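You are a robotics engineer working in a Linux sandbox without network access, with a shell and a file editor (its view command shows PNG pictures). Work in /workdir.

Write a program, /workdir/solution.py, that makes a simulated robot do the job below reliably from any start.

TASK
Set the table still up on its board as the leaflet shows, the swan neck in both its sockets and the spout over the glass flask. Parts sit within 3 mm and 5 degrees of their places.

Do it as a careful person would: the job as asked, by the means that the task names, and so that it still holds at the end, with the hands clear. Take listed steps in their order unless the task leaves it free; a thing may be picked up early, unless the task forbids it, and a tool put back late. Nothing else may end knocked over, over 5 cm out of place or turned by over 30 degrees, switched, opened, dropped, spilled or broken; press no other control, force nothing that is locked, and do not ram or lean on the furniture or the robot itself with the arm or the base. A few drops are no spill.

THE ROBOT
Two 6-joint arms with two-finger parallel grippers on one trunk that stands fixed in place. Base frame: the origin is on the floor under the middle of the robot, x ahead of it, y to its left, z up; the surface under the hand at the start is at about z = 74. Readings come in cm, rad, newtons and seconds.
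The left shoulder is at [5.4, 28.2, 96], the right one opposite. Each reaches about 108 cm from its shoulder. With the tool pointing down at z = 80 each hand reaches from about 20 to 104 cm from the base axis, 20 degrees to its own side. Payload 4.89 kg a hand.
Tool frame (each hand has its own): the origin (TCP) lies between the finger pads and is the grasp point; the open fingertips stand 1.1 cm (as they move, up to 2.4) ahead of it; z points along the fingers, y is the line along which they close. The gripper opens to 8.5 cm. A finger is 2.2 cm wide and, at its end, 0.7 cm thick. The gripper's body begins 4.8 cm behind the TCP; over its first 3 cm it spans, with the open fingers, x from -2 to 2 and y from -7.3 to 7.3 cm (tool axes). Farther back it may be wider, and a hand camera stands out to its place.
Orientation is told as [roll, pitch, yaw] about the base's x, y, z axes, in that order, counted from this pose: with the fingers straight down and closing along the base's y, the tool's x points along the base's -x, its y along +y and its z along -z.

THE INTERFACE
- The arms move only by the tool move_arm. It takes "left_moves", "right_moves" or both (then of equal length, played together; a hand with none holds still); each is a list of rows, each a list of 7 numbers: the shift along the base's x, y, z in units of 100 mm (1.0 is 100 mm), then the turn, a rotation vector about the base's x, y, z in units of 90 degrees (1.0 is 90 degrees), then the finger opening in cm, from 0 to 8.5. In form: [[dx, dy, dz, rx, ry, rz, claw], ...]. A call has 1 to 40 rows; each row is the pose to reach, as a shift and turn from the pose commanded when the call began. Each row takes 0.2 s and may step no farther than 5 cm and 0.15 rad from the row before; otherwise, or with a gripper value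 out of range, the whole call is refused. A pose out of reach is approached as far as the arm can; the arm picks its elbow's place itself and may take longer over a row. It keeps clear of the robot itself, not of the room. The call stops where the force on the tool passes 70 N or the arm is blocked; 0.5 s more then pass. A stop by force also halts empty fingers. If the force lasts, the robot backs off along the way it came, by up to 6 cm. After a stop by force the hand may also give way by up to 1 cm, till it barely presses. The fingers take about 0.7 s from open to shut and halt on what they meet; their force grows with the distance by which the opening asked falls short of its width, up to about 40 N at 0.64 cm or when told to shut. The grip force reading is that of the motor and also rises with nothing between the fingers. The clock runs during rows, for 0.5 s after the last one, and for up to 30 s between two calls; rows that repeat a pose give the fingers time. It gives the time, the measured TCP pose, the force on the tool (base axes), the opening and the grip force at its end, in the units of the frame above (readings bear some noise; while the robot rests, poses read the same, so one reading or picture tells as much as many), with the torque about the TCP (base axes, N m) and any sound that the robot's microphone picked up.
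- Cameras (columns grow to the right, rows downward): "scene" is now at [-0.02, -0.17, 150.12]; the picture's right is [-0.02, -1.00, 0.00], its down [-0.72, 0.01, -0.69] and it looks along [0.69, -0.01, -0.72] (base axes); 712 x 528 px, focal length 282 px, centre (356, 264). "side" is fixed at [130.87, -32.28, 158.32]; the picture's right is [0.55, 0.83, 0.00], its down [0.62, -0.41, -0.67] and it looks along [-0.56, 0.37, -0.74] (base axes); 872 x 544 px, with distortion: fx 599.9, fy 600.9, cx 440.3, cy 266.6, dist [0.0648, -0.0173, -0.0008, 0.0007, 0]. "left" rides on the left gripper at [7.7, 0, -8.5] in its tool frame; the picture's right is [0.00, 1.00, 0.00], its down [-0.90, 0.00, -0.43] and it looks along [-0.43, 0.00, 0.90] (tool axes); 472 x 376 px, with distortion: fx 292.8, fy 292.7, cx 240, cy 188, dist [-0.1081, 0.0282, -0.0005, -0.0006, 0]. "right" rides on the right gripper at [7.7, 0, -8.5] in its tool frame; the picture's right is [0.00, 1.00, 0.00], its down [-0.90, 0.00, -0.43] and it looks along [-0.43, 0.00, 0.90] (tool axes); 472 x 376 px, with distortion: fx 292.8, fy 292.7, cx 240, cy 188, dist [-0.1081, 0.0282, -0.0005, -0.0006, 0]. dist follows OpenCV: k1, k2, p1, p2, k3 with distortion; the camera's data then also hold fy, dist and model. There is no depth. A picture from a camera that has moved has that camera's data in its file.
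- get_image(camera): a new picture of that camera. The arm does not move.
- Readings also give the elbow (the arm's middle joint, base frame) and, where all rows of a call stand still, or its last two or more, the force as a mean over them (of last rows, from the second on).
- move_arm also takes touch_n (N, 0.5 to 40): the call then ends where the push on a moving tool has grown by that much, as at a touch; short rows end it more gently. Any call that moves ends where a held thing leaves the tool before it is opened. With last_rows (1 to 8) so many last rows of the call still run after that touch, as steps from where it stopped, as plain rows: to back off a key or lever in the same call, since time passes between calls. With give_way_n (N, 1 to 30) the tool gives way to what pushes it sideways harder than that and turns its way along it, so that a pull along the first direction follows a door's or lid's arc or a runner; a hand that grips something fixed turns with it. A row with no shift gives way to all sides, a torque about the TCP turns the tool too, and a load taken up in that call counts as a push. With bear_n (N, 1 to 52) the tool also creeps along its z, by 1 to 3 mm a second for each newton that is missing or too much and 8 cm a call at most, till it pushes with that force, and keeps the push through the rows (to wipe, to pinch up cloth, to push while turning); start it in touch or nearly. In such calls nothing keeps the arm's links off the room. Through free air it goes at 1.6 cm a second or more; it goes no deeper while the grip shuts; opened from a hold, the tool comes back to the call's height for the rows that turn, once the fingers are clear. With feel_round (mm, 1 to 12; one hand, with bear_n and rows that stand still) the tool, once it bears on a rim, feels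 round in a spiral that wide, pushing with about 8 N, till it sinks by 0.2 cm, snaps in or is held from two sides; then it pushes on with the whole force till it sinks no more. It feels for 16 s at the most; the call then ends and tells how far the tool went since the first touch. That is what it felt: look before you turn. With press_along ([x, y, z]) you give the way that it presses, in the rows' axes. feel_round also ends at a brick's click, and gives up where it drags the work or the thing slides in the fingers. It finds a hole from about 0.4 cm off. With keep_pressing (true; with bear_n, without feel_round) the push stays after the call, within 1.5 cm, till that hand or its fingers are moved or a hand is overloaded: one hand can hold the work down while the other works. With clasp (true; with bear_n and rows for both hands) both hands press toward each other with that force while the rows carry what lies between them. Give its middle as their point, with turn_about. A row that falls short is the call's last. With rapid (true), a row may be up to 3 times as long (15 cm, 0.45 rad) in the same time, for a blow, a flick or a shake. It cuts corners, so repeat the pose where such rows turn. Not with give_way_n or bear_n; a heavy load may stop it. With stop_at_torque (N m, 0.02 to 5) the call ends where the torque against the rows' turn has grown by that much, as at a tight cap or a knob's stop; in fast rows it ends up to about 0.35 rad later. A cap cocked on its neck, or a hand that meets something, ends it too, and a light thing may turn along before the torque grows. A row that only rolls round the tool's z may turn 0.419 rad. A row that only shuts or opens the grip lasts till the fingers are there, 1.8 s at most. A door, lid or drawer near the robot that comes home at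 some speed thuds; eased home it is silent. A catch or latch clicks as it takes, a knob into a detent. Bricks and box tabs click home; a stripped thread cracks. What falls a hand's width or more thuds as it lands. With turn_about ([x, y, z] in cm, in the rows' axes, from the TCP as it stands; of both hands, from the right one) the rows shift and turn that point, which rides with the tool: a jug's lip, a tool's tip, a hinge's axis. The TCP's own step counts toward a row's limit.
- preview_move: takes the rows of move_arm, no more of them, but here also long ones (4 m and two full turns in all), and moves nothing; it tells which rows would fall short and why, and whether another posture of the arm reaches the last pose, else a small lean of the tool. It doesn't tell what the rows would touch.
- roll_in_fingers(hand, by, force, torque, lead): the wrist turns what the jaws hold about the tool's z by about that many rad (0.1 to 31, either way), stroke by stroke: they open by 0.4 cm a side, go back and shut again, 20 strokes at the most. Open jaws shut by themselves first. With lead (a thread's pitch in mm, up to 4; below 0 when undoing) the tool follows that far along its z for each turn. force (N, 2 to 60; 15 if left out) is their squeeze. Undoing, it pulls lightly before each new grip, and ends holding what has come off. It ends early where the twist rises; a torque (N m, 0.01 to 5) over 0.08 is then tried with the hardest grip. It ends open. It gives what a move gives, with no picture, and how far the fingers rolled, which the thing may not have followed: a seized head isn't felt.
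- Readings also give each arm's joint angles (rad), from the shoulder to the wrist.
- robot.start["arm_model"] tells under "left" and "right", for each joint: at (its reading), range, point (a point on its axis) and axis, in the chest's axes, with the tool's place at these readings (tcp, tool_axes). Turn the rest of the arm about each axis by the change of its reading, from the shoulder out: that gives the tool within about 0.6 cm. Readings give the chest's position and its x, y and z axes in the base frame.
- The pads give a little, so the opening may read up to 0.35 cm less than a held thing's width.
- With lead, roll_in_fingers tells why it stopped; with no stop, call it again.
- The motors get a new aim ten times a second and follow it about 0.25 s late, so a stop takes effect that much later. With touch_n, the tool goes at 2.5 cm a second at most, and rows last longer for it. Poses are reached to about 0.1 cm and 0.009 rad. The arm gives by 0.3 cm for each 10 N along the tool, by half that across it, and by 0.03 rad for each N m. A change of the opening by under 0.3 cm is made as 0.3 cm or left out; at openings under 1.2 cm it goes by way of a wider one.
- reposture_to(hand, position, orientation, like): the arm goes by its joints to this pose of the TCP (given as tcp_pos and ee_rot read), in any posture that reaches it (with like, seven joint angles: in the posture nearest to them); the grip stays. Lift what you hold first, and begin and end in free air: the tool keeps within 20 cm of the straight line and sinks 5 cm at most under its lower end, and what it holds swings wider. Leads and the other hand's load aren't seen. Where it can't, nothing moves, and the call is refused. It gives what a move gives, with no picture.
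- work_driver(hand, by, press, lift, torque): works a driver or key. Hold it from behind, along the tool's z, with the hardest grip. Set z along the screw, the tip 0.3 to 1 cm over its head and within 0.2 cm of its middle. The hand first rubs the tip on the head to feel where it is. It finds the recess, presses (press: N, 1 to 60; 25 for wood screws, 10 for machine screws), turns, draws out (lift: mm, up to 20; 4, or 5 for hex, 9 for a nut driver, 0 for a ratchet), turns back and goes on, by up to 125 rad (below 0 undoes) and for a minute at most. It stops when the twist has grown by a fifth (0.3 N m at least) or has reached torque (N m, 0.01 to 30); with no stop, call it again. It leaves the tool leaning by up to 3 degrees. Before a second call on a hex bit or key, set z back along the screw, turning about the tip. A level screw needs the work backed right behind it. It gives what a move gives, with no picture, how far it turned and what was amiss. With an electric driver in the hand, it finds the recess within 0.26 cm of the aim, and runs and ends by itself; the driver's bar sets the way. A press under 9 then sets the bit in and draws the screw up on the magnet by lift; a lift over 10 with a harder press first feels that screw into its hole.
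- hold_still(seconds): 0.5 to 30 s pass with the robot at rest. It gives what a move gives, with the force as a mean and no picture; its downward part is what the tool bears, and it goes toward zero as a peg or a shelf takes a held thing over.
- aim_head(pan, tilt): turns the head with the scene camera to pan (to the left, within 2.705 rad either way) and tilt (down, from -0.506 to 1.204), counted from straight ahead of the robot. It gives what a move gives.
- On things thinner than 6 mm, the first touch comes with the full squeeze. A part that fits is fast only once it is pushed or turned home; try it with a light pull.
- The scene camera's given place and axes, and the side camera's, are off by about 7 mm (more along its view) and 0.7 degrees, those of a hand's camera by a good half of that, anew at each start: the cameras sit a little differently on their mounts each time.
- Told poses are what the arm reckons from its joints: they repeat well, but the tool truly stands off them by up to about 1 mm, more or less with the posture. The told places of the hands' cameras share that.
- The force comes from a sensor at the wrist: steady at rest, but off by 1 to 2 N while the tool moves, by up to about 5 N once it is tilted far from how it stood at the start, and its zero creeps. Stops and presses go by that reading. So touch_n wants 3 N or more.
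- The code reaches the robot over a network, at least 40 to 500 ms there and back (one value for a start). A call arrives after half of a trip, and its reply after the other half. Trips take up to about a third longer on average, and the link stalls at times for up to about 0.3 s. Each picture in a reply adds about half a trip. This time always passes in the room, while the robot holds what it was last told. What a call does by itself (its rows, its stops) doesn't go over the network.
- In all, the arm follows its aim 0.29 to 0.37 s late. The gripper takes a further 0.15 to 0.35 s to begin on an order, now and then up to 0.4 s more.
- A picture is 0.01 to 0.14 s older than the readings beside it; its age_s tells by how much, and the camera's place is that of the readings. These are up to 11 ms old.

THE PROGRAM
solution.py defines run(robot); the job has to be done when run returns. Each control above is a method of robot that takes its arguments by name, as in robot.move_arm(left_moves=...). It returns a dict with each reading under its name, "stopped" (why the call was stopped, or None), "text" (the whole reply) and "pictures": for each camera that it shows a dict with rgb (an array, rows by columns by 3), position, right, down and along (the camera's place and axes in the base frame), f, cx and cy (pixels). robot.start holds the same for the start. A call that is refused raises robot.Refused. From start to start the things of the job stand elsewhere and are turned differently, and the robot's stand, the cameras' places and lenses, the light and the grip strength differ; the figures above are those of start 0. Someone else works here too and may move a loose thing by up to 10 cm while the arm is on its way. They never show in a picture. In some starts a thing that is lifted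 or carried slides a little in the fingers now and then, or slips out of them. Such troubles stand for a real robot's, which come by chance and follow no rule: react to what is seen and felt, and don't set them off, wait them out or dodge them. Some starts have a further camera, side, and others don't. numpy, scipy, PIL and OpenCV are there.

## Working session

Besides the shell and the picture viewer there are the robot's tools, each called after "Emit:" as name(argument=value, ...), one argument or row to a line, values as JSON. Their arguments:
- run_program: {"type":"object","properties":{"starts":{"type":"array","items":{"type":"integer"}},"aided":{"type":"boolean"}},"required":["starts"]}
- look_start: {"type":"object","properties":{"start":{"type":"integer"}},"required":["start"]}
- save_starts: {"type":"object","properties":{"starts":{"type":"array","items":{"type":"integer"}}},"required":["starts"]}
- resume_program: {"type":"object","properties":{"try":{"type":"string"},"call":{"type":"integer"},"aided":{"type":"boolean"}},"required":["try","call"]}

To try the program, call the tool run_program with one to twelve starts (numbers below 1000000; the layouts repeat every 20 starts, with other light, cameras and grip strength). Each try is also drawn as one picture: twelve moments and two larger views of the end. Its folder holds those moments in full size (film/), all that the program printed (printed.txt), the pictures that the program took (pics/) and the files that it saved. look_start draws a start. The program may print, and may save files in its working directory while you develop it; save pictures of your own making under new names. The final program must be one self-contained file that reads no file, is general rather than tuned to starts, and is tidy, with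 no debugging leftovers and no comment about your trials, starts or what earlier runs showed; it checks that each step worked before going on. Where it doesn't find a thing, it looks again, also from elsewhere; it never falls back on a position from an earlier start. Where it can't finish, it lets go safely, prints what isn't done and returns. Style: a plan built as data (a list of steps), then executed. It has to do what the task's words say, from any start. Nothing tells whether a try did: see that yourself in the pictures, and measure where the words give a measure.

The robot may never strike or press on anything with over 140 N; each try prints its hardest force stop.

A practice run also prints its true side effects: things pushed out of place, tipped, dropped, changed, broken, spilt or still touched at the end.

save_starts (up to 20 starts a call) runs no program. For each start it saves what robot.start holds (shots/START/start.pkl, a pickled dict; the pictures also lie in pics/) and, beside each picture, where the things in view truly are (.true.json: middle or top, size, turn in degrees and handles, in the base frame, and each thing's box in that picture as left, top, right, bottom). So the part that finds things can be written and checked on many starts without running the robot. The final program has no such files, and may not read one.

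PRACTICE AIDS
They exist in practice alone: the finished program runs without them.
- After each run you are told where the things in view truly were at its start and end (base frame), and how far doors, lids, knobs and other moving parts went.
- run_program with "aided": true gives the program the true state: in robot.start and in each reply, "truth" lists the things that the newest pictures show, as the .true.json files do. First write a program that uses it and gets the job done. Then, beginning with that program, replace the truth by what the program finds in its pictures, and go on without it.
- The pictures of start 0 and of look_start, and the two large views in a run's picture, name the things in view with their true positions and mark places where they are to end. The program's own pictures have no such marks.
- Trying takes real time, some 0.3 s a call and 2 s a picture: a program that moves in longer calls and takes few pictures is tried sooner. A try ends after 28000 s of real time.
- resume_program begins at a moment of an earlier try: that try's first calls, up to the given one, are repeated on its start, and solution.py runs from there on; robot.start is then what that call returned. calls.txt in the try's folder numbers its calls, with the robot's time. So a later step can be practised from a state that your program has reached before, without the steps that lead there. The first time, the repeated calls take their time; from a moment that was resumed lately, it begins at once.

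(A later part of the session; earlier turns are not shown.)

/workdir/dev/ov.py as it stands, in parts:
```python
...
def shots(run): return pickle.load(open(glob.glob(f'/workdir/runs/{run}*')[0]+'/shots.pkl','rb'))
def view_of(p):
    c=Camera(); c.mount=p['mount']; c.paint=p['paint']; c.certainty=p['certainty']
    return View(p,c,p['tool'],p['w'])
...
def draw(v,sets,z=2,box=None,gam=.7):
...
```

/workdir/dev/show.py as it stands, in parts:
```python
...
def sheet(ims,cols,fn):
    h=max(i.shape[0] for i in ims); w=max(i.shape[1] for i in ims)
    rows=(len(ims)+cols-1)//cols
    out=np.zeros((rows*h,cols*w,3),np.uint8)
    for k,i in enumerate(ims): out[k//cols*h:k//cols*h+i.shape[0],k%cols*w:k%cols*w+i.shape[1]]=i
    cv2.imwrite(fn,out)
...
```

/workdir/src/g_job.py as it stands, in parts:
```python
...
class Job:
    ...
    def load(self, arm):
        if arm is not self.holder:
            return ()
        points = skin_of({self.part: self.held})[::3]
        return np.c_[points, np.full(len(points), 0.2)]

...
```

```bash
cd /workdir && cat src/e_arm.py src/f_route.py
```

```text
# ---------------------------------------------------------------- arms

DOWNWARD = np.diag([-1.0, 1.0, -1.0, 1.0])
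MOST_ROWS = 40
Posture = namedtuple("Posture", "stretch slack roll outward links")


def tool_pose(place, yaw=0.0, tilt=0.0):
    """The tool pointing down, tilted ahead (away from its camera) and then turned."""
    return pose(place, UP * yaw) @ pose(turn=(0, -tilt, 0)) @ DOWNWARD


def line(start, end, step=3.5, turn=0.11, spin=0.0, eased=True):
    """Poses on the way from start to end; spin tells which way round the vertical to go."""
    rest = turn_between(start, spun(-spin) @ end)
    shift = end[:3, 3] - start[:3, 3]
    size = max(np.linalg.norm(shift) / step, (abs(spin) + np.linalg.norm(rest)) / turn)
    rows = max(1, int(np.ceil(size)))
    speeds = np.r_[0.3, 0.65, np.ones(rows - 1), 0.65, 0.3] if eased and rows > 1 else np.ones(rows)
    way = []
    for share in np.cumsum(speeds) / speeds.sum():
        tool = spun(share * spin) @ pose(turn=share * rest) @ start
        tool[:3, 3] = start[:3, 3] + share * shift
        way.append(tool)
    return way


class Arm:
    """One arm: what it can reach, what it last read, and the calls that move it."""

    def __init__(self, robot, hand):
        self.robot, self.hand, self.reading = robot, hand, robot.start
        model = robot.start["arm_model"][hand]
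        point, axis = np.array(model["point"]), np.array(model["axis"])
        self.foot = point[0] + robot.start["chest position"]
        self.side = np.sign(point[0, 1])
        self.offset = (point[5] - point[0]) @ axis[1]
        self.upper, self.fore = (np.linalg.norm(np.cross(point[b] - point[a], axis[1])) for a, b in ((1, 3), (3, 4)))
        self.wrist = abs((point[6] - point[5]) @ axis[5])
        self.flange = abs((point[5] - model["tcp"]) @ axis[6])
        self.limits = np.array(model["range"])[[1, 3, 4, 6]]
        self.aim, self.claw = self.tool, 8.5

    @property
    def tool(self):
        turn = Rotation.from_euler("xyz", self.reading[f"{self.hand}_ee_rot"]).as_rotvec()
        return pose(self.reading[f"{self.hand}_tcp_pos"], turn) @ DOWNWARD

    @property
    def opening(self):
        return self.reading[f"{self.hand}_grip_width"]

    @property
    def force(self):
        return np.array(self.reading[f"{self.hand}_wrist_force"])

    def posture(self, tools):
        """For tool poses: cm left to full stretch, rad left to a joint's limit, and where the links lie."""
        ahead, along = -tools[..., :3, 0], tools[..., :3, 2]
        hub = tools[..., :3, 3] - self.flange * along - self.foot
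        span = np.maximum(np.hypot(hub[..., 0], hub[..., 1]), abs(self.offset) + 1)
        heading = np.arctan2(hub[..., 1], hub[..., 0]) - np.arcsin(self.offset / span)
        outward = np.stack([np.cos(heading), np.sin(heading), 0 * heading], -1)
        normal = np.cross(UP, outward)
        crank = unit(np.cross(along, normal))
        knuckle = hub - self.wrist * crank
        far, high = (knuckle * outward).sum(-1), knuckle[..., 2]
        length = np.hypot(far, high)
        bend = np.arccos(np.clip((length ** 2 - self.upper ** 2 - self.fore ** 2) / (2 * self.upper * self.fore), -1, 1))
        lift = np.arctan2(far, high) - np.arctan2(self.fore * np.sin(bend), self.upper + self.fore * np.cos(bend))
        pitch = lift + bend + np.arctan2(crank[..., 2], (crank * outward).sum(-1))
        roll = np.arctan2((np.cross(ahead, crank) * along).sum(-1), (ahead * crank).sum(-1))
        joints = np.stack([lift, bend, pitch, roll], -1)
        slack = np.minimum(joints - self.limits[:, 0], self.limits[:, 1] - joints).min(-1)
        slack = np.minimum(slack, 0.8 - np.abs((along * normal).sum(-1)))
        elbow = self.upper * (np.sin(lift)[..., None] * outward + np.cos(lift)[..., None] * UP)
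        forearm_end = knuckle - self.offset * normal
        links = [knuckle, (knuckle + forearm_end) / 2] + [forearm_end + share * (elbow - forearm_end)
                                                          for share in (0, 0.2, 0.4, 0.6)]
        return Posture(self.upper + self.fore - length, slack, roll, outward, np.stack(links, -2) + self.foot)

    def drawn_in(self, tools, spare=0.9):
        """The same poses, those out of reach drawn toward the shoulder."""
        tools = np.array(tools)
        for _ in range(4):
            posture = self.posture(tools)
            tools[..., :3, 3] -= posture.outward * np.maximum(spare - posture.stretch, 0)[..., None]
        return tools

    def spin_between(self, start, end):
        """The turn about the vertical from start to end that the last joint can follow."""
        posture = self.posture(np.array([start, end]))
        headings = np.arctan2(posture.outward[:, 1], posture.outward[:, 0])
        rough = np.diff(posture.roll + headings)[0]
        twist = Rotation.from_rotvec(turn_between(start, end)).as_quat()
        return rough + wrapped(2 * np.arctan2(twist[2], twist[3]) - rough)

    def follow(self, way, claw=None, **options):
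        """Plays the poses. Tells whether the tool got to the last one without a stop."""
        self.claw = self.claw if claw is None else float(np.clip(claw, 0, 8.5))
        for first in range(0, len(way), MOST_ROWS):
            batch = way[first:first + MOST_ROWS]
            rows = [[*((tool[:3, 3] - self.aim[:3, 3]) / 10).tolist(),
                     *(turn_between(self.aim, tool) / (np.pi / 2)).tolist(), self.claw] for tool in batch]
            self.reading = self.robot.move_arm(**{f"{self.hand}_moves": rows}, **options)
            self.aim = batch[-1]
            if (self.reading["stopped"] or np.linalg.norm((self.tool - self.aim)[:3, 3]) > 0.6
                    or np.linalg.norm(turn_between(self.tool, self.aim)) > 0.04):
                self.aim = self.tool
                return False
        return True

    def go(self, tool, claw=None, step=3.5, **options):
        return self.follow(line(self.aim, tool, step, spin=self.spin_between(self.aim, tool)), claw, **options)

    def rest(self, seconds=0.5):
        self.reading = self.robot.hold_still(seconds=seconds)

    def set_claw(self, opening):
        self.follow([self.aim], opening)
        self.rest()


# ---------------------------------------------------------------- choosing grips and ways

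TILTS = np.radians([0, 8, 15, 21, 27, 34, 41, -12, -22, -32])
OPEN_TO_TAKE, OPEN_TO_LEAVE = 2.2, 1.1
CARRY_HEIGHT = 10.5
ROOMY = 2.5
STRAIGHT = np.arange(0, 5, 1.5)[:, None] * UP
LINK_RADII = np.array([5.0, 5.0, 5.5, 5.0, 5.0, 5.5])

# An arm takes a thing with the tool at `take` and sets it down at `goal` with the tool at `leave`.
Move = namedtuple("Move", "cost arm take leave goal width")


@lru_cache(maxsize=64)
def hand_balls(opening):
    """Balls (x, y, z, radius) in the tool frame that fill the fingers, the gripper and its camera."""
    balls = [(0, y, -6.9, 2.1) for y in (-1.3, 1.3)] + [(0, y, -8, 2.2) for y in (-4, 4)]
    balls += [(0, 0, z, 4.2) for z in (-11, -15, -19)] + [(0, 0, -24, 5.5), (4.5, 0, -10, 2.5), (8.2, 0, -9.7, 2.8)]
    for frame, (wide, long, thick), flare in finger_bars(opening):
        for share in np.linspace(0, 1, int(long / thick * 1.1) + 1):
            half = wide + share * (flare - wide) - thick + 0.05
            balls += [(*carry(frame, (x, (2 * share - 1) * (long - thick), 0)), thick + 0.05)
                      for x in np.linspace(-half, half, int(half / thick * 1.2) + 2)]
    return np.array(balls)


class Space:
    """The room that some things leave on the table, and how good tool poses are in it."""

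    def __init__(self, things, table):
        self.tree, self.table = cKDTree(skin_of(things, fine=True)), table

    def clearance(self, arm, tools, balls):
        centres = np.einsum("...ij,nj->...ni", tools[..., :3, :3], balls[:, :3]) + tools[..., None, :3, 3]
        centres, radii = np.concatenate([centres, arm.posture(tools).links], -2), np.r_[balls[:, 3], LINK_RADII]
        gaps = np.minimum(self.table[1, 0] - centres[..., 0], centres[..., 2] - TABLE_Z + 0.3)
        for chosen, most in ((radii < 1, 3.1), (radii >= 1, 8.1)):
            found = self.tree.query(centres[..., chosen, :], distance_upper_bound=most)[0]
            gaps[..., chosen] = np.minimum(gaps[..., chosen], found)
        return np.minimum((gaps - radii).min(-1), ROOMY)

    def risks(self, arm, ways, openings):
        """What the nearness of things says against each way, with the fingers at each of the openings."""
        gaps = np.min([self.clearance(arm, ways, hand_balls(opening)) for opening in openings], (0, 2))
        return np.where(gaps > 0.1, 3 * np.exp(-gaps / 0.6) + 4 * ramp(gaps, 0.35, 0.1), np.inf)

    def way(self, arm, end, load=()):
        """Up, across and down to the end pose, as low as keeps the hand and its load clear."""
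        start, balls = arm.aim, np.concatenate([hand_balls(round(arm.opening, 1)), np.reshape(load, (-1, 4))])
        ends = np.array([start, end])
        bottoms = np.array([(carry(tool, balls[:, :3])[:, 2] - balls[:, 3]).min() for tool in ends])
        spin, near = arm.spin_between(start, end), np.linalg.norm((start - end)[:2, 3]) < 2.5
        near = near and np.linalg.norm(turn_between(start, end)) < 0.2
        needed = min(self.clearance(arm, ends, balls).min() - 0.2, ROOMY) if near else ROOMY
        lowest, best = bottoms.max() if near else max(bottoms.min(), TABLE_Z + CARRY_HEIGHT), None
        for level in np.arange(lowest, lowest + 25, 1.5):
            first, second = (raised(tool, max(level - bottom, 0)) for tool, bottom in zip(ends, bottoms))
            legs = [arm.drawn_in(line(a, b, step, spin=turn)) for a, b, step, turn in
                    ((start, first, 2, 0), (first, second, 3, spin), (second, end, 2, 0))]
            margin = self.clearance(arm, legs[1], balls).min() - needed
            margin = min(margin, 20 * (arm.posture(np.concatenate(legs)).slack.min() - 0.02))
            if best is None or margin > best[0]:
                best = margin, list(np.concatenate(legs))
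            if margin >= 0:
                break
        return best[1] if best[0] > -1.5 else None


def lookalikes(name, frame):
    """The poses in which a thing looks the same."""
    steps = KINDS[name].fold or 24
    return np.array([frame @ spun(2 * np.pi * step / steps) for step in range(steps)])


@lru_cache
def grips_of(name):
    """Tool poses in the thing's frame, and what speaks against each."""
    kind = KINDS[name]
    back = 0.9 if kind.depth < 1 else 0
    slants = [tool_pose((0, 0, 0), 0, tilt) @ pose((-back * np.sin(tilt), 0, kind.depth - finger_tip(kind.width)))
              for tilt in TILTS]
    grips = np.array([grip @ slant for grip in kind.grips for slant in slants])
    costs = np.tile((TILTS / 0.5) ** 2 * np.where(TILTS < 0, 1.3, 1), len(kind.grips))
    if name == "cooler":
        costs += 2 * ramp(grips[:, 0, 0] / np.hypot(*grips[:, :2, 0].T), 0.1, -0.6)
    if name == "neck":
        costs += 0.3 * np.abs(np.repeat([grip[0, 3] - kind.grips[0][0, 3] for grip in kind.grips], len(TILTS)))
    skin = cKDTree(skin_of({name: np.eye(4)}, fine=True))
    balls = hand_balls(min(kind.width + OPEN_TO_LEAVE, 8.5))
    gaps = np.array([(skin.query(carry(grip, balls[:, :3]))[0] - balls[:, 3]).min() for grip in grips])
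    return grips[gaps > 0.05], (costs + 3 * ramp(gaps, 0.35, 0))[gaps > 0.05]


def strains(arm, ways):
    """What the arm's reach and joints say against each way."""
    posture = arm.posture(ways)
    stretch, slack = posture.stretch.min(-1), posture.slack.min(-1)
    strain = 2 * np.exp((1 - stretch) / 1.5) + np.exp(-slack / 0.2) + 0.05 * posture.roll[..., 0] ** 2
    return np.where((stretch > 0.8) & (slack > 0.12), strain, np.inf)


def best_move(arms, space, name, source, goal, lifts=STRAIGHT):
    """The arm and grip that bring a thing from source to goal most safely, or None."""
    (grips, grip_costs), width = grips_of(name), KINDS[name].width
    ends = [np.stack([pose(lift) @ lookalikes(name, frame) @ grips[:, None] for lift in shifts], 2)
            for frame, shifts in ((source, STRAIGHT), (goal, lifts))]
    openings = [(width, min(width + more, 8.5)) for more in (OPEN_TO_TAKE, OPEN_TO_LEAVE)]
    options = []
    for arm in arms:
        costs = np.stack([strains(arm, ways) for ways in ends], 1)
        options += [(grip_costs[grip] + costs[grip].min(1).sum(), arm, grip, costs[grip]) for grip in range(len(grips))]
    best = Move(np.inf, *[None] * 5)
    for bound, arm, grip, costs in sorted(options, key=lambda option: option[0]):
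        if bound >= best.cost:
            break
        for cost, ways, opening in zip(costs, ends, openings):
            cost[np.isfinite(cost)] += space.risks(arm, ways[grip, np.isfinite(cost)], opening)
        take, leave = (ways[grip, cost.argmin(), 0] for ways, cost in zip(ends, costs))
        move = Move(grip_costs[grip] + costs.min(1).sum(), arm, take, leave, leave @ inverse(grips[grip]), width)
        best = min(best, move, key=lambda option: option.cost)
    return best if best.arm else None


def free_spots(table, things, name):
    """Roomy places on the table that both arms reach well, best first."""
    near, tree = table[0, 0], cKDTree(skin_of({k: v for k, v in things.items() if k != name})[:, :2])
    spots = np.stack(np.meshgrid(np.arange(near + 9, near + 45, 2), np.arange(-36, 37, 2.0)), -1).reshape(-1, 2)
    room = tree.query(spots)[0] - SHAPES[name].radius
    inside = ((spots > table[0] + 8) & (spots < table[1] - 8)).all(1)
    merit = np.minimum(room, 7) - 0.1 * np.hypot(spots[:, 0] - near - 15, spots[:, 1])
    chosen = []
    for spot in spots[inside & (room > 2)][np.argsort(-merit[inside & (room > 2)])]:
        if len(chosen) < 3 and all(np.linalg.norm(spot - other) > 10 for other in chosen):
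            chosen.append(spot)
    return [pose((*spot, TABLE_Z)) for spot in chosen]


def next_move(arms, table, things, name, goal, lifts):
    """The move to the goal, or the first of two by way of a free spot where that is safer."""
    source, space = things[name], Space({other: frame for other, frame in things.items() if other != name}, table)
    direct = best_move(arms, space, name, source, goal, lifts)
    options = [(direct.cost, direct, True)] if direct else []
    if name != "neck" and (direct is None or direct.cost > 3.5):
        fold = KINDS[name].fold
        for spot in free_spots(table, things, name):
            for turn in np.radians(np.arange(0, 360 / fold, 60) if fold else [0]):
                second = best_move(arms, space, name, spot @ spun(turn), goal, lifts)
                first = second and best_move(arms, space, name, source, spot @ spun(turn))
                if first:
                    options.append((first.cost + second.cost + 2, first, False))
    return min(options, key=lambda option: option[0])[1:] if options else (None, False)
```

```bash
cd /workdir && cat src/g_job.py dev/hooks.py dev/mk.sh
```

```text
# ---------------------------------------------------------------- the plan

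# seat: where the part ends, in the board's frame. on: what it is lined up with.
# hover: the height from which it is let down. aside: how far along the board it stays off until then.
Step = namedtuple("Step", "part seat on hover aside")

PLAN = [
    Step("burner", (-8, 0, 1.8), ("board",), 2.0, 0),
    Step("trivet", (-8, 0, 1.8), ("board",), 2.0, 0),
    Step("boiler", (-8, 0, 5.7), ("trivet",), 2.5, 0),
    Step("sieve", (-8, 0, 11.1), ("boiler",), 3.2, 0),
    Step("column", (-8, 0, 11.7), ("boiler",), 2.5, 0),
    Step("dome", (-8, 0, 15.7), ("column",), 2.5, 0),
    Step("flask", (11, 0, 1.8), ("board",), 0.7, 0.7),
    Step("cooler", (5, 0, 7.8), ("board",), 2.5, 0),
    Step("neck", (-1.5, 0, 15.6), ("dome", "cooler"), 2.7, 0),
]

# Where each hand looks from: beyond the table's near edge, to its own side, and its yaw in degrees.
SURVEY = [(12, 42, 0), (12, 14, 0), (36, 12, 0), (24, 8, 90), (32, 26, 160), (36, 42, 0), (24, 48, -90)]
SURVEY_Z = 108.0
NECK_ON_REST = 1.4
ATTEMPTS = 5


class Trouble(Exception):
    """Something did not go as planned."""


class Job:
    def __init__(self, robot):
        self.robot = robot
        self.arms = [Arm(robot, hand) for hand in HANDS]
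        self.cameras = {name: Camera() for name in (*HANDS, "scene")}
        self.things, self.sights, self.table, self.done = {}, {}, None, []
        self.holder = self.part = self.held = None

    # ------------------------------------------------------------ moving

    def load(self, arm):
        if arm is not self.holder:
            return ()
        points = skin_of({self.part: self.held})[::3]
        return np.c_[points, np.full(len(points), 0.2)]

    def travel(self, arm, tool):
        for other in self.arms:
            if other is not arm:
                self.park(other)
        way = Space(self.things, self.table).way(arm, arm.drawn_in(tool), self.load(arm))
        if way is None:
            raise Trouble("no clear way")
        if not arm.follow(way):
            raise Trouble("the arm did not arrive")

    def park(self, arm):
        tool = tool_pose((38, 62 * arm.side, 112))
        if gap_xy(arm.aim, tool) > 3:
            arm.follow(arm.drawn_in(line(arm.aim, raised(arm.aim, max(SURVEY_Z - arm.aim[2, 3], 0)))))
            arm.follow(arm.drawn_in(line(arm.aim, tool, 4.5, 0.13, arm.spin_between(arm.aim, tool))), 8.5)

    # ------------------------------------------------------------ looking

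    def look(self, arm):
        picture = self.robot.get_image(camera=arm.hand)["pictures"][arm.hand]
        return View(picture, self.cameras[arm.hand], arm.tool, arm.opening)

    def overview(self):
        for arm in self.arms:
            self.park(arm)
        return View(self.robot.get_image(camera="scene")["pictures"]["scene"], self.cameras["scene"])

    def sweep(self):
        views = [self.overview()]
        self.table = Chart(views).table()
        for arm in self.arms:
            for ahead, aside, yaw in SURVEY:
                tool = tool_pose((self.table[0, 0] + ahead, aside * arm.side, SURVEY_Z), np.radians(yaw) * arm.side)
                arm.follow(arm.drawn_in(line(arm.aim, tool, 4.5, 0.13, arm.spin_between(arm.aim, tool)), 2))
                views.append(self.look(arm))
            self.park(arm)
        return views

    def survey(self):
        views = self.sweep()
        found = identify(Chart(views), {}, ["board", "boiler", "trivet"], least=0.1)
        found = fit(views, found, {name: standing(name, frame) for name, frame in found.items()}, learn=True)
        chart = Chart(views)
        self.table = chart.table()
        for guess, *_ in itertools.islice(chart.guesses("leaflet", turns=np.radians(np.arange(-135, -45, 3))), 1):
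            found.update(fit(views, {"leaflet": guess}, {"leaflet": standing("leaflet", guess)}, (14, 12, 9, 7, 5, 3)))
        found.update(identify(chart, found, ["rest"]))
        turned = [found["rest"] @ spun(turn) for turn in (0, np.pi)]
        found["neck"] = settled(views, found, "neck", [raised(rest, NECK_ON_REST) for rest in turned]).frame
        found["rest"] = min(turned, key=lambda rest: np.linalg.norm(turn_between(rest, found["neck"])))
        found.update(identify(chart, found, [step.part for step in PLAN if step.part not in found]))
        leeways = {name: standing(name, frame, 0.5, 0.05) for name, frame in found.items() if name != "leaflet"}
        for hand in HANDS:
            self.cameras[hand].certainty = Camera().certainty
            fit([view for view in views if view.camera is self.cameras[hand]], found, leeways, CLOSE, learn=True)
        self.things = {**found, **fit(views[1:], found, leeways, CLOSE[2:])}
        self.sights = {name: best_views(views[1:], frame[:3, 3], 3) for name, frame in self.things.items()}

    def refind(self, name, view):
        """Measures a thing anew; looks round its old spot if it is not there. Tells how far off it was."""
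        before = self.things[name]
        others = {other: frame for other, frame in self.things.items() if other != name}
        found = settled([view], others, name, [before])
        if found.score < 0.3 or name == "cooler":
            chart = Chart([view], before[:2, 3] - 18, before[:2, 3] + 18)
            frame = identify(chart, others, [name]).get(name)
            if frame is not None:
                found = max(found, match([view], {**others, name: frame}, name), key=lambda option: option.evidence)
        if found.score < 0.2:
            raise Trouble(f"the {name} is not in sight")
        off = np.linalg.norm(skin_of({name: found.frame}) - skin_of({name: before}), axis=1).max()
        self.sights[name] = self.sights[name] + [view] if gap_xy(found.frame, before) < 0.5 and off < 1.5 else [view]
        start = before if len(self.sights[name]) > 1 else found.frame
        self.things.update(fit(self.sights[name], {**others, name: start}, {name: standing(name, start)}, CLOSE))
        return off

    # ------------------------------------------------------------ handling

    def goal(self, step):
        goal = self.things["board"] @ pose(step.seat)
        if step.on != ("board",):
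            middles = np.array([self.things[name][:2, 3] for name in step.on])
            goal[:2, 3] = middles.mean(0)
            if len(middles) == 2:
                goal[:3, :3] = spun(np.arctan2(*(middles[1] - middles[0])[::-1]))[:3, :3]
        return goal

    def lifts(self, step):
        """The way out of a part's seat, as shifts from it."""
        aside = step.aside * self.things["board"][:3, 0]
        return np.array([UP * height for height in np.linspace(0, step.hover, 3)]
                        + [aside + UP * (step.hover + more) for more in (0, 0.8, 1.6, 2.4, 3.5)])

    def approach(self, step):
        """Brings a hand over the part and makes sure of the part's place. Gives the move."""
        name = step.part
        for _ in range(4):
            move, last = next_move(self.arms, self.table, self.things, name, self.goal(step), self.lifts(step))
            if move is None:
                raise Trouble(f"no grip brings the {name} to its place")
            arm, grip = move.arm, inverse(self.things[name]) @ move.take
            top = skin_of({name: self.things[name]})[:, 2].max()
            for clear in (13, 2.5):
                take = self.things[name] @ grip
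                self.travel(arm, raised(take, top + clear + 2.4 - take[2, 3]))
                if self.refind(name, self.look(arm)) > 1.2:
                    break
            else:
                return move._replace(take=self.things[name] @ grip), last
        raise Trouble(f"the {name} does not stay put")

    def take(self, name, move):
        arm = move.arm
        arm.go(raised(move.take, arm.aim[2, 3] - move.take[2, 3]), min(move.width + OPEN_TO_TAKE, 8.5))
        above = arm.aim
        if not arm.go(move.take, step=0.5, touch_n=5):
            arm.go(above)
            raise Trouble(f"the fingers met something at the {name}")
        self.look(arm)
        arm.set_claw(0)
        if abs(arm.opening - move.width) > 0.45:
            arm.set_claw(move.width + OPEN_TO_TAKE)
            arm.go(above)
            raise Trouble(f"the fingers missed the {name}")
        view = self.look(arm)
        frame = self.things.pop(name)
        pivot = pose(arm.tool[:3, 3], UP * (np.arctan2(arm.tool[1, 1], arm.tool[0, 1]) - np.pi / 2))
        squeeze = Leeway(pivot, np.array([0.01, 0.2, 0, 0, 0, 0.08 if name in ("trivet", "neck") else 0]))
        frame = fit([view], {**self.things, name: frame}, {name: squeeze}, CLOSE)[name]
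        self.holder, self.part, self.held = arm, name, inverse(arm.tool) @ frame
        if not arm.go(raised(arm.aim, 2), step=0.6):
            raise Trouble("lift stopped")

    def line_up(self, step, arm):
        """Measures the held part and what it goes on in one picture."""
        view, name = self.look(arm), step.part
        things = {**self.things, name: arm.tool @ self.held}
        leeways = {other: standing(other, things[other], 0.4, 0.02) for other in {*step.on, "board"}}
        self.things.update(fit([view], things, leeways, CLOSE))

    def tool_for(self, goal, move):
        """The tool pose that has the held part at the goal, turned as the move meant it."""
        turn, fold = yaw_of(move.leave @ self.held) - yaw_of(goal), KINDS[self.part].fold
        turn -= wrapped(turn, 2 * np.pi / fold) if fold else 0
        return goal @ spun(turn) @ inverse(self.held)

    def lower(self, arm, tool):
        """Lets the part down till it rests. Gives how far above the tool pose that was."""
        arm.follow(line(arm.aim, raised(tool, -0.7), 0.12, eased=False), touch_n=4)
        arm.rest()
        high = (arm.tool - tool)[2, 3]
        for _ in range(5):
            if high < 0.12:
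                break
            arm.follow([arm.aim] * 10, bear_n=5, give_way_n=1.5, press_along=[0, 0, -1])
            before, high = high, (arm.tool - tool)[2, 3]
            if high > before - 0.04:
                break
        return high

    def let_go(self, width):
        arm, name = self.holder, self.part
        self.things[name] = arm.tool @ self.held
        self.holder = self.part = self.held = None
        arm.set_claw(width + OPEN_TO_LEAVE)
        top = skin_of({name: self.things[name]})[:, 2].max()
        arm.follow(arm.drawn_in(line(arm.aim, raised(arm.aim, top + 5 - arm.aim[2, 3]), 1.2)))

    def seat(self, step, move):
        arm = move.arm
        aside = pose(step.aside * self.things["board"][:3, 0])
        self.travel(arm, aside @ raised(self.tool_for(self.goal(step), move), step.hover))
        for nudge in ((0, 0, 0), (0.2, 0, 0), (-0.2, 0, 0), (0, 0.2, 0), (0, -0.2, 0)):
            for _ in range(3):
                self.line_up(step, arm)
                tool = pose(nudge) @ self.tool_for(self.goal(step), move)
                off = gap_xy(tool, arm.tool)
                arm.go(raised(tool, step.hover), step=0.5)
                if off < 0.15:
                    break
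            high = self.lower(arm, tool)
            self.look(arm)
            if high < 0.25:
                break
            arm.go(raised(arm.aim, step.hover - high), step=0.5)
        else:
            raise Trouble(f"the {step.part} does not go in")
        self.let_go(move.width)
        name = step.part
        self.things[name] = pose(self.things[name][:3, 3], UP * yaw_of(self.things[name]))
        self.things[name][2, 3] = self.goal(step)[2, 3]
        self.things.update(fit([self.look(arm)], self.things, {name: standing(name, self.things[name], 0.2, 0.03)}, CLOSE))

    def put_aside(self, move):
        tool = self.tool_for(move.goal, move)
        self.travel(move.arm, raised(tool, 1.5))
        self.lower(move.arm, tool)
        self.let_go(move.width)

    def do(self, step):
        for _ in range(ATTEMPTS):
            move, last = self.approach(step)
            self.take(step.part, move)
            if last:
                return self.seat(step, move)
            self.put_aside(move)


def run(robot):
    job = Job(robot)
    job.survey()
    for step in PLAN:
        job.do(step)
    for arm in job.arms:
        job.park(arm)


# ---- dev hooks
import pickle as _pk, sys as _sys, time as _time, traceback as _tb
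_FULL=dict(burner='spirit burner',sieve='brass sieve',trivet='iron trivet',boiler='copper boiler',column='copper column',dome='onion dome',flask='glass flask',cooler='copper cooler',neck='swan neck pipe',rest='pipe rest',board='still board',leaflet='leaflet')
_LOG=[];_T={};_J=[];_OUT=open('log.txt','w')
def _p(*a): print(*a,file=_OUT,flush=True)
def _r(a,n=2): return np.round(a,n).tolist()
def _stack(): return '/'.join(f.name for f in _tb.extract_stack() if f.name in Job.__dict__ and f.name not in('look','do'))
def tool_of(o,h): return pose(o[h+'_tcp_pos'],Rotation.from_euler('xyz',o[h+'_ee_rot']).as_rotvec())@DOWNWARD
def _true(o,tool):
    t=[t for t in o.get('truth') or [] if len(_J)>1 and t['name']==_FULL.get(_J[1])]
    if not t: return ''
    t=t[0]; return 'TRUE %s y%d t%d z%s'%(t['centre'],t['yaw'],t['tilt'],t['foot_top_z'][0])+(' inhand %s'%_r(carry(inverse(tool),t['centre']),1) if tool is not None and _J[0].held is not None else '')
def _err(k,f):
    t=_T.get(_FULL[k])
    if not t: return ''
    y=np.radians(t['yaw']); c=np.array([*t['centre'][:2],t['foot_top_z'][0]])
    if k=='cooler': c[:2]-=1.72*np.array([np.cos(y),np.sin(y)])
    fold=KINDS[k].fold
    return '%s err %s %s'%(k,_r(f[:3,3]-c),'%.1f'%np.degrees(wrapped(yaw_of(f)-y,2*np.pi/fold)) if fold else '')
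class _Robot:
    def __init__(s,r): s.r=r; s.start=r.start; s.Refused=r.Refused; s.n=0; s.t=0
    def __getattr__(s,k):
        def f(**kw):
            o=getattr(s.r,k)(**kw); s.n+=1; j=_J[0]; s.t=o.get('time',s.t)
            if k=='get_image':
                h=kw['camera']; p=dict(o['pictures'][h]); a=[a for a in j.arms if a.hand==h]
                for t in o.get('truth') or []: _T[t['name']]=t
                p.update(tag=_stack(),cam=h,truth=o.get('truth'),tool=a[0].tool if a else None,w=a[0].opening if a else 8.5,call=s.n,part=_J[1] if len(_J)>1 else None,
                  things=dict(j.things),held=j.held,mount=j.cameras[h].mount,paint=j.cameras[h].paint,certainty=j.cameras[h].certainty,table=j.table); _LOG.append(p)
                _p(s.n,'  look',len(_LOG)-1,p['tag'],_true(o,a[0].tool if a else None))
            else:
                h=[q[:-6] for q in kw if q.endswith('_moves')]; h=h[0] if h else s.__dict__.get('h','left'); s.h=h
                _p(s.n,' ',k[:4],h[0],len(kw.get(h+'_moves',[])),_stack(),'t',o['time'],o[h+'_tcp_pos'],'F',o[h+'_wrist_force'],'M',o[h+'_torque'],'w',o[h+'_grip_width'],o[h+'_grip_force'],(o['stopped'] or '').replace('the force on the tool changed by as much as was asked; the commanded pose now lies on the row','touch')[:160],_true(o,tool_of(o,h)) if j.held is not None else '',*[f'{q}={o[q]}' for q in o if 'sound' in q or 'hear' in q])
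                for t in o.get('truth') or []: _T[t['name']]=t
                for l in o['text'].split('\n'):
                    if any(w in l for w in('sound','thud','heard','click','microphone')) and 'truth' not in l: _p('     TEXT',l[:300])
            return o
        return f
def _wrap(name,after):
    old=getattr(Job,name)
    def new(self,*a,**k):
        if name=='do': _J[1:]=[a[0].part]; _p('==',a[0].part)
        try: o=old(self,*a,**k)
        except Trouble as e:
            if not hasattr(e,'told'): e.told=1; _p('   TROUBLE',e); print('trouble at call',self.robot.n,e)
            raise
        after(self,o,*a); return o
    setattr(Job,name,new)
_init=Job.__init__
def _i(self,r): _J[:]=[self]; _init(self,r)
Job.__init__=_i
_SUM=[]
def _lower(j,o,arm,tool): _p('   lower high %.2f'%o,'xy',_r((arm.tool-tool)[:2,3]),'turn',_r(turn_between(tool,arm.tool),3)); _SUM.append('%s%.2f'%(j.part[:3],o))
_wrap('lower',_lower)
_wrap('do',lambda *a:None)
_wrap('approach',lambda j,o,step:_p('   move',o[0].arm.hand,'cost %.1f'%o[0].cost,'tilt %.0f'%np.degrees(np.arcsin(-o[0].take[2,0])),o[1]))
_wrap('refind',lambda j,o,name,view:_p('   refind %.2f'%o,_err(name,j.things[name]),_r(match([view],j.things,name)[1:])))
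_wrap('line_up',lambda j,o,step,arm:_p('   line_up',_err(step.part,arm.tool@j.held),*[_err(k,j.things[k]) for k in step.on]))
def _final(r):
    for t in r.r.get_image(camera='scene').get('truth') or []: _T[t['name']]=t
    if 'still board' not in _T: return
    b=_T['still board']; B=pose([*b['centre'][:2],74],UP*np.radians(b['yaw'])); out=[]
    for st in PLAN:
        t=_T.get(_FULL[st.part]); y=np.radians(t['yaw']); c=np.array([*t['centre'][:2],t['foot_top_z'][0]])
        if st.part=='cooler': c[:2]-=1.72*np.array([np.cos(y),np.sin(y)])
        d=carry(inverse(B),c)-st.seat; fold=KINDS[st.part].fold
        a=np.degrees(wrapped(y-yaw_of(B),2*np.pi/fold)) if fold else 0
        out.append('%s %.2f'%(st.part[:3],np.linalg.norm(d))+(' y%.0f'%a if abs(a)>1.5 else '')+(' t%d'%t['tilt'] if t['tilt'] else '')); _p('FINAL',st.part,_r(d),a,t['tilt'])
    print('final',', '.join(out))
_run=run
def run(robot):
    r=_Robot(robot)
    try: _run(r)
    except Trouble: pass
    finally:
        _pk.dump(_LOG,open('shots.pkl','wb')); _p(' '.join(_SUM)); print('highs',[q for q in _SUM if abs(float(q[3:]))>.2]); _final(r)
cd /workdir; cat src/[a-g]_*.py $1 > solution.py; python -c "import solution" ; rm -f log.txt
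```

```bash
cd /workdir && cat dev/ov.py dev/all.py dev/load.py dev/scan.py dev/dig.sh; ls runs | tr '\n' ' '; python - <<'E'
import pickle
s=pickle.load(open('runs/017_start9/shots.pkl','rb'))
print([ (i,p['tag'],p['part']) for i,p in enumerate(s) if i>14])
print(s[-1]['truth'][0])
E
```

```text
# overlay helper: python dev/ov.py RUN idx [idx..]  (draws true poses in green, believed in red)
exec(open('/workdir/dev/all.py').read())
def shots(run): return pickle.load(open(glob.glob(f'/workdir/runs/{run}*')[0]+'/shots.pkl','rb'))
def view_of(p):
    c=Camera(); c.mount=p['mount']; c.paint=p['paint']; c.certainty=p['certainty']
    return View(p,c,p['tool'],p['w'])
def truth_of(p): return {SHORT[t['name']]:trueframe(t) for t in p['truth'] or [] if t['name'] in SHORT}
def believed(p):
    T=dict(p['things'])
    if p['held'] is not None: T[p['part']]=p['tool']@p['held']
    return T
def draw(v,sets,z=2,box=None,gam=.7):
    im=(255*(v.rgb[...,::-1]/255.)**gam).astype(np.uint8); im=cv2.resize(im,None,fx=z,fy=z,interpolation=cv2.INTER_CUBIC)
    for T,col in sets:
        for k in T:
            e=v.edges(k,T,1.5)
            if e is None: continue
            for q in v.project(e[0]): cv2.circle(im,tuple(np.round(((q+.5)*z-.5)*8).astype(int)),6,col,-1,cv2.LINE_AA,3)
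    if box is not None: im=im[int(box[1]*z):int(box[3]*z),int(box[0]*z):int(box[2]*z)]
    return im[::-1,::-1] if v.tool is not None else im
if __name__=='__main__' and len(sys.argv)>2 and sys.argv[0].endswith('ov.py'):
    S=shots(sys.argv[1]); ims=[]
    for i in sys.argv[2:]:
        p=S[int(i.rstrip('tn'))]; v=view_of(p)
        ims.append(draw(v,[] if i.endswith('n') else [(truth_of(p),(0,255,0))] if i.endswith('t') else [(believed(p),(0,0,255))],1.7))
    sheet(ims,2,'/workdir/dev/a.png')
import glob
exec(''.join(open(f).read() for f in sorted(glob.glob('/workdir/src/[a-g]_*.py')))+open('/workdir/dev/load.py').read())
import pickle,glob,json,sys,time,os
sys.path.insert(0,'/workdir/dev'); from show import sheet
FULL=dict(burner='spirit burner',sieve='brass sieve',trivet='iron trivet',boiler='copper boiler',column='copper column',dome='onion dome',flask='glass flask',cooler='copper cooler',neck='swan neck pipe',rest='pipe rest',board='still board',leaflet='leaflet')
SHORT={v:k for k,v in FULL.items()}
def trueframe(t):
    k=SHORT[t['name']]; y=np.radians(t['yaw']); c=np.array([*t['centre'][:2],t['foot_top_z'][0]])
    if k=='cooler': c[:2]-=1.72*np.array([np.cos(y),np.sin(y)])
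    return pose(c,UP*y)
def layout(s):
    T={}
    for f in glob.glob(f'/workdir/shots/{s%20}/pics/*.true.json'):
        for t in json.load(open(f))['things']:
            if t['name'] in SHORT: T[SHORT[t['name']]]=trueframe(t)
    return T
SURV={int(d.split('start')[1]):d for d in glob.glob('/workdir/runs/00[678]_start*')}
def survey(s): return pickle.load(open(SURV[s]+'/shots.pkl','rb'))
import re,sys,glob,numpy as np
for d in sorted(sum([glob.glob(f'/workdir/runs/{a}*') for a in sys.argv[1:]],[])):
    part=None; out=[]; last=None
    for l in open(d+'/log.txt'):
        if l.startswith('=='): part=l.split()[1]; last=None
        if 'let_go' in l or 'approach' in l: last=None
        m=re.search(r't(\d+) z\S+ inhand (\[.*?\])',l)
        if m:
            v=np.array(eval(m[2]))
            if last is not None and np.linalg.norm(v-last)>0.24: out.append('%s@%s %s %s t%s'%(part,l.split()[0],l.split()[4] if 'move' in l else l.split()[1],np.round(v-last,1).tolist(),m[1]))
            last=v
        m=re.search(r'refind ([\d.]+)',l)
        if m and float(m[1])>1.5: out.append(f'{part} moved {m[1]}')
        if 'TEXT' in l: out.append(l.strip()[:80])
    print(d.split('/')[-1],'; '.join(out))
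# dig.sh RUN_startN part : digest of one part's log
awk -v p="$2" '/^==/{on=($2==p||p=="")} on' /workdir/runs/$1*/log.txt | grep -E "${3:-==|refind [0-9]|line_up [a-z]+ err|lower high|move (left|right)|TEXT|TROUBLE|NOTE}" | cut -c1-${4:-190}
002_start1 003_start0 004_start0 005_start1 006_start2 007_start20 007_start21 007_start23 007_start24 007_start25 007_start26 007_start27 007_start28 007_start29 007_start30 008_start31 008_start32 008_start33 008_start34 008_start35 008_start36 008_start37 008_start38 008_start39 009_start1 010_start1 011_start0 011_start2 011_start3 011_start4 011_start5 011_start6 011_start7 011_start8 012_start4 013_start3 014_start4 015_start0 016_start3 017_start0 017_start10 017_start13 017_start15 017_start2 017_start3 017_start4 017_start5 017_start7 017_start9 [(15, 'approach', 'burner'), (16, 'approach', 'burner'), (17, 'take', 'burner'), (18, 'take', 'burner'), (19, 'seat/line_up', 'burner'), (20, 'seat', 'burner'), (21, 'seat', 'burner'), (22, 'approach', 'trivet'), (23, 'approach', 'trivet'), (24, 'take', 'trivet'), (25, 'take', 'trivet'), (26, 'seat/line_up', 'trivet'), (27, 'seat', 'trivet'), (28, 'seat/line_up', 'trivet'), (29, 'seat/line_up', 'trivet'), (30, 'seat', 'trivet'), (31, 'seat/line_up', 'trivet'), (32, 'seat/line_up', 'trivet'), (33, 'seat', 'trivet'), (34, 'seat/line_up', 'trivet'), (35, 'seat/line_up', 'trivet'), (36, 'seat', 'trivet'), (37, 'seat/line_up', 'trivet'), (38, 'seat/line_up', 'trivet'), (39, 'seat', 'trivet')]
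{'name': 'still board', 'centre': [69.3, -13.8, 79.1], 'size': [29.0, 13.0, 10.2], 'yaw': -10.0, 'tilt': 0, 'foot_top_z': [74.0, 84.2]}
```

```bash
cd /workdir && grep -n -A12 "== sieve" runs/017_start3/log.txt | cut -c1-260 | tail -3; tail -22 runs/017_start3/log.txt | head -12 | cut -c1-330; du -sh runs; df -h /workdir | tail -1
```

```text
135-112   look 39 take TRUE [51.0, 33.5, 75.7] y18 t0 z74.0
136-113   move l 1 take t 264.2 [51.15, 33.39, 78.41] F [0.3, 0.0, 0.5] M [0.02, 0.05, 0.02] w 1.27 23.1  
137-114   hold l 0 take t 265.4 [51.15, 33.39, 78.41] F [-0.1, -0.1, 0.6] M [0.03, 0.0, 0.01] w 1.27 22.7  
   refind 0.03 sieve err [0.11, -0.1, -0.0]  [0.64, 0.89, 0.97, 156.0]
   move left cost 0.9 tilt -0 True
110   move l 1 take t 259.5 [51.15, 33.4, 82.4] F [0.3, 0.1, 0.6] M [-0.01, 0.04, 0.01] w 3.56 0.1  
111   move l 11 take t 262.6 [51.14, 33.39, 78.52] F [0.1, 0.0, 0.6] M [0.02, 0.02, 0.02] w 3.56 0.0  
112   look 39 take TRUE [51.0, 33.5, 75.7] y18 t0 z74.0
113   move l 1 take t 264.2 [51.15, 33.39, 78.41] F [0.3, 0.0, 0.5] M [0.02, 0.05, 0.02] w 1.27 23.1  
114   hold l 0 take t 265.4 [51.15, 33.39, 78.41] F [-0.1, -0.1, 0.6] M [0.03, 0.0, 0.01] w 1.27 22.7  
115   look 40 take TRUE [51.0, 33.4, 75.8] y18 t0 z74.0
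116   move l 7 take t 268.0 [51.12, 33.41, 80.43] F [0.2, -0.3, -0.4] M [0.05, 0.03, 0.01] w 1.27 22.7  TRUE [51.0, 33.4, 77.8] y18 t0 z76.0 inhand [0.1, -0.0, 2.6]
117   move l 31 seat/travel t 270.7 [51.09, 33.39, 94.7] F [0.5, -0.1, 0.3] M [0.02, 0.09, 0.01] w 0.0 18.2 stopped in row 11 (left hand): the held thing left the tool; the commanded pose is now the measured one TRUE [51.2, 33.8, 75.7] y22 t0 z74.0 inhand [-0.1, 0.4, 19.0] heard=thud
     TEXT heard: thud
   TROUBLE the arm did not arrive
1.5G	runs
/dev/vda        252G  3.0G   79G   4% /
```

```bash
cd /workdir && cat > dev/inhand.py <<'E'
exec(open('/workdir/dev/ov.py').read().split("if __name__")[0])
RUNS=['010_start1','011_start6','011_start8','017_start4','017_start10','017_start13','017_start15']
def cases():
    f='/workdir/dev/inhand.pkl'
    if os.path.exists(f): return pickle.load(open(f,'rb'))
    out=[]
    for r in RUNS:
        S=shots(r)
        for i,p in enumerate(S):
            if p['tag']=='seat/line_up' and S[i-1]['tag']=='take':
                j=i
                while S[j]['tag']!='seat': j+=1
                out.append((r,i,S[i-1],p,S[j]))
    pickle.dump(out,open(f,'wb')); return out
E
cat > /tmp/t1.py <<'E'
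exec(open('/workdir/dev/inhand.py').read())
C=cases()
ims=[]
for r,i,g,p,q in C:
    if r=='017_start13':
        v=view_of(p); ims.append(draw(v,[({p['part']:p['tool']@p['held']},(0,255,0))],1.0))
sheet(ims,3,'/workdir/dev/a.png')
E
python /tmp/t1.py
```

```text
(no output)
```

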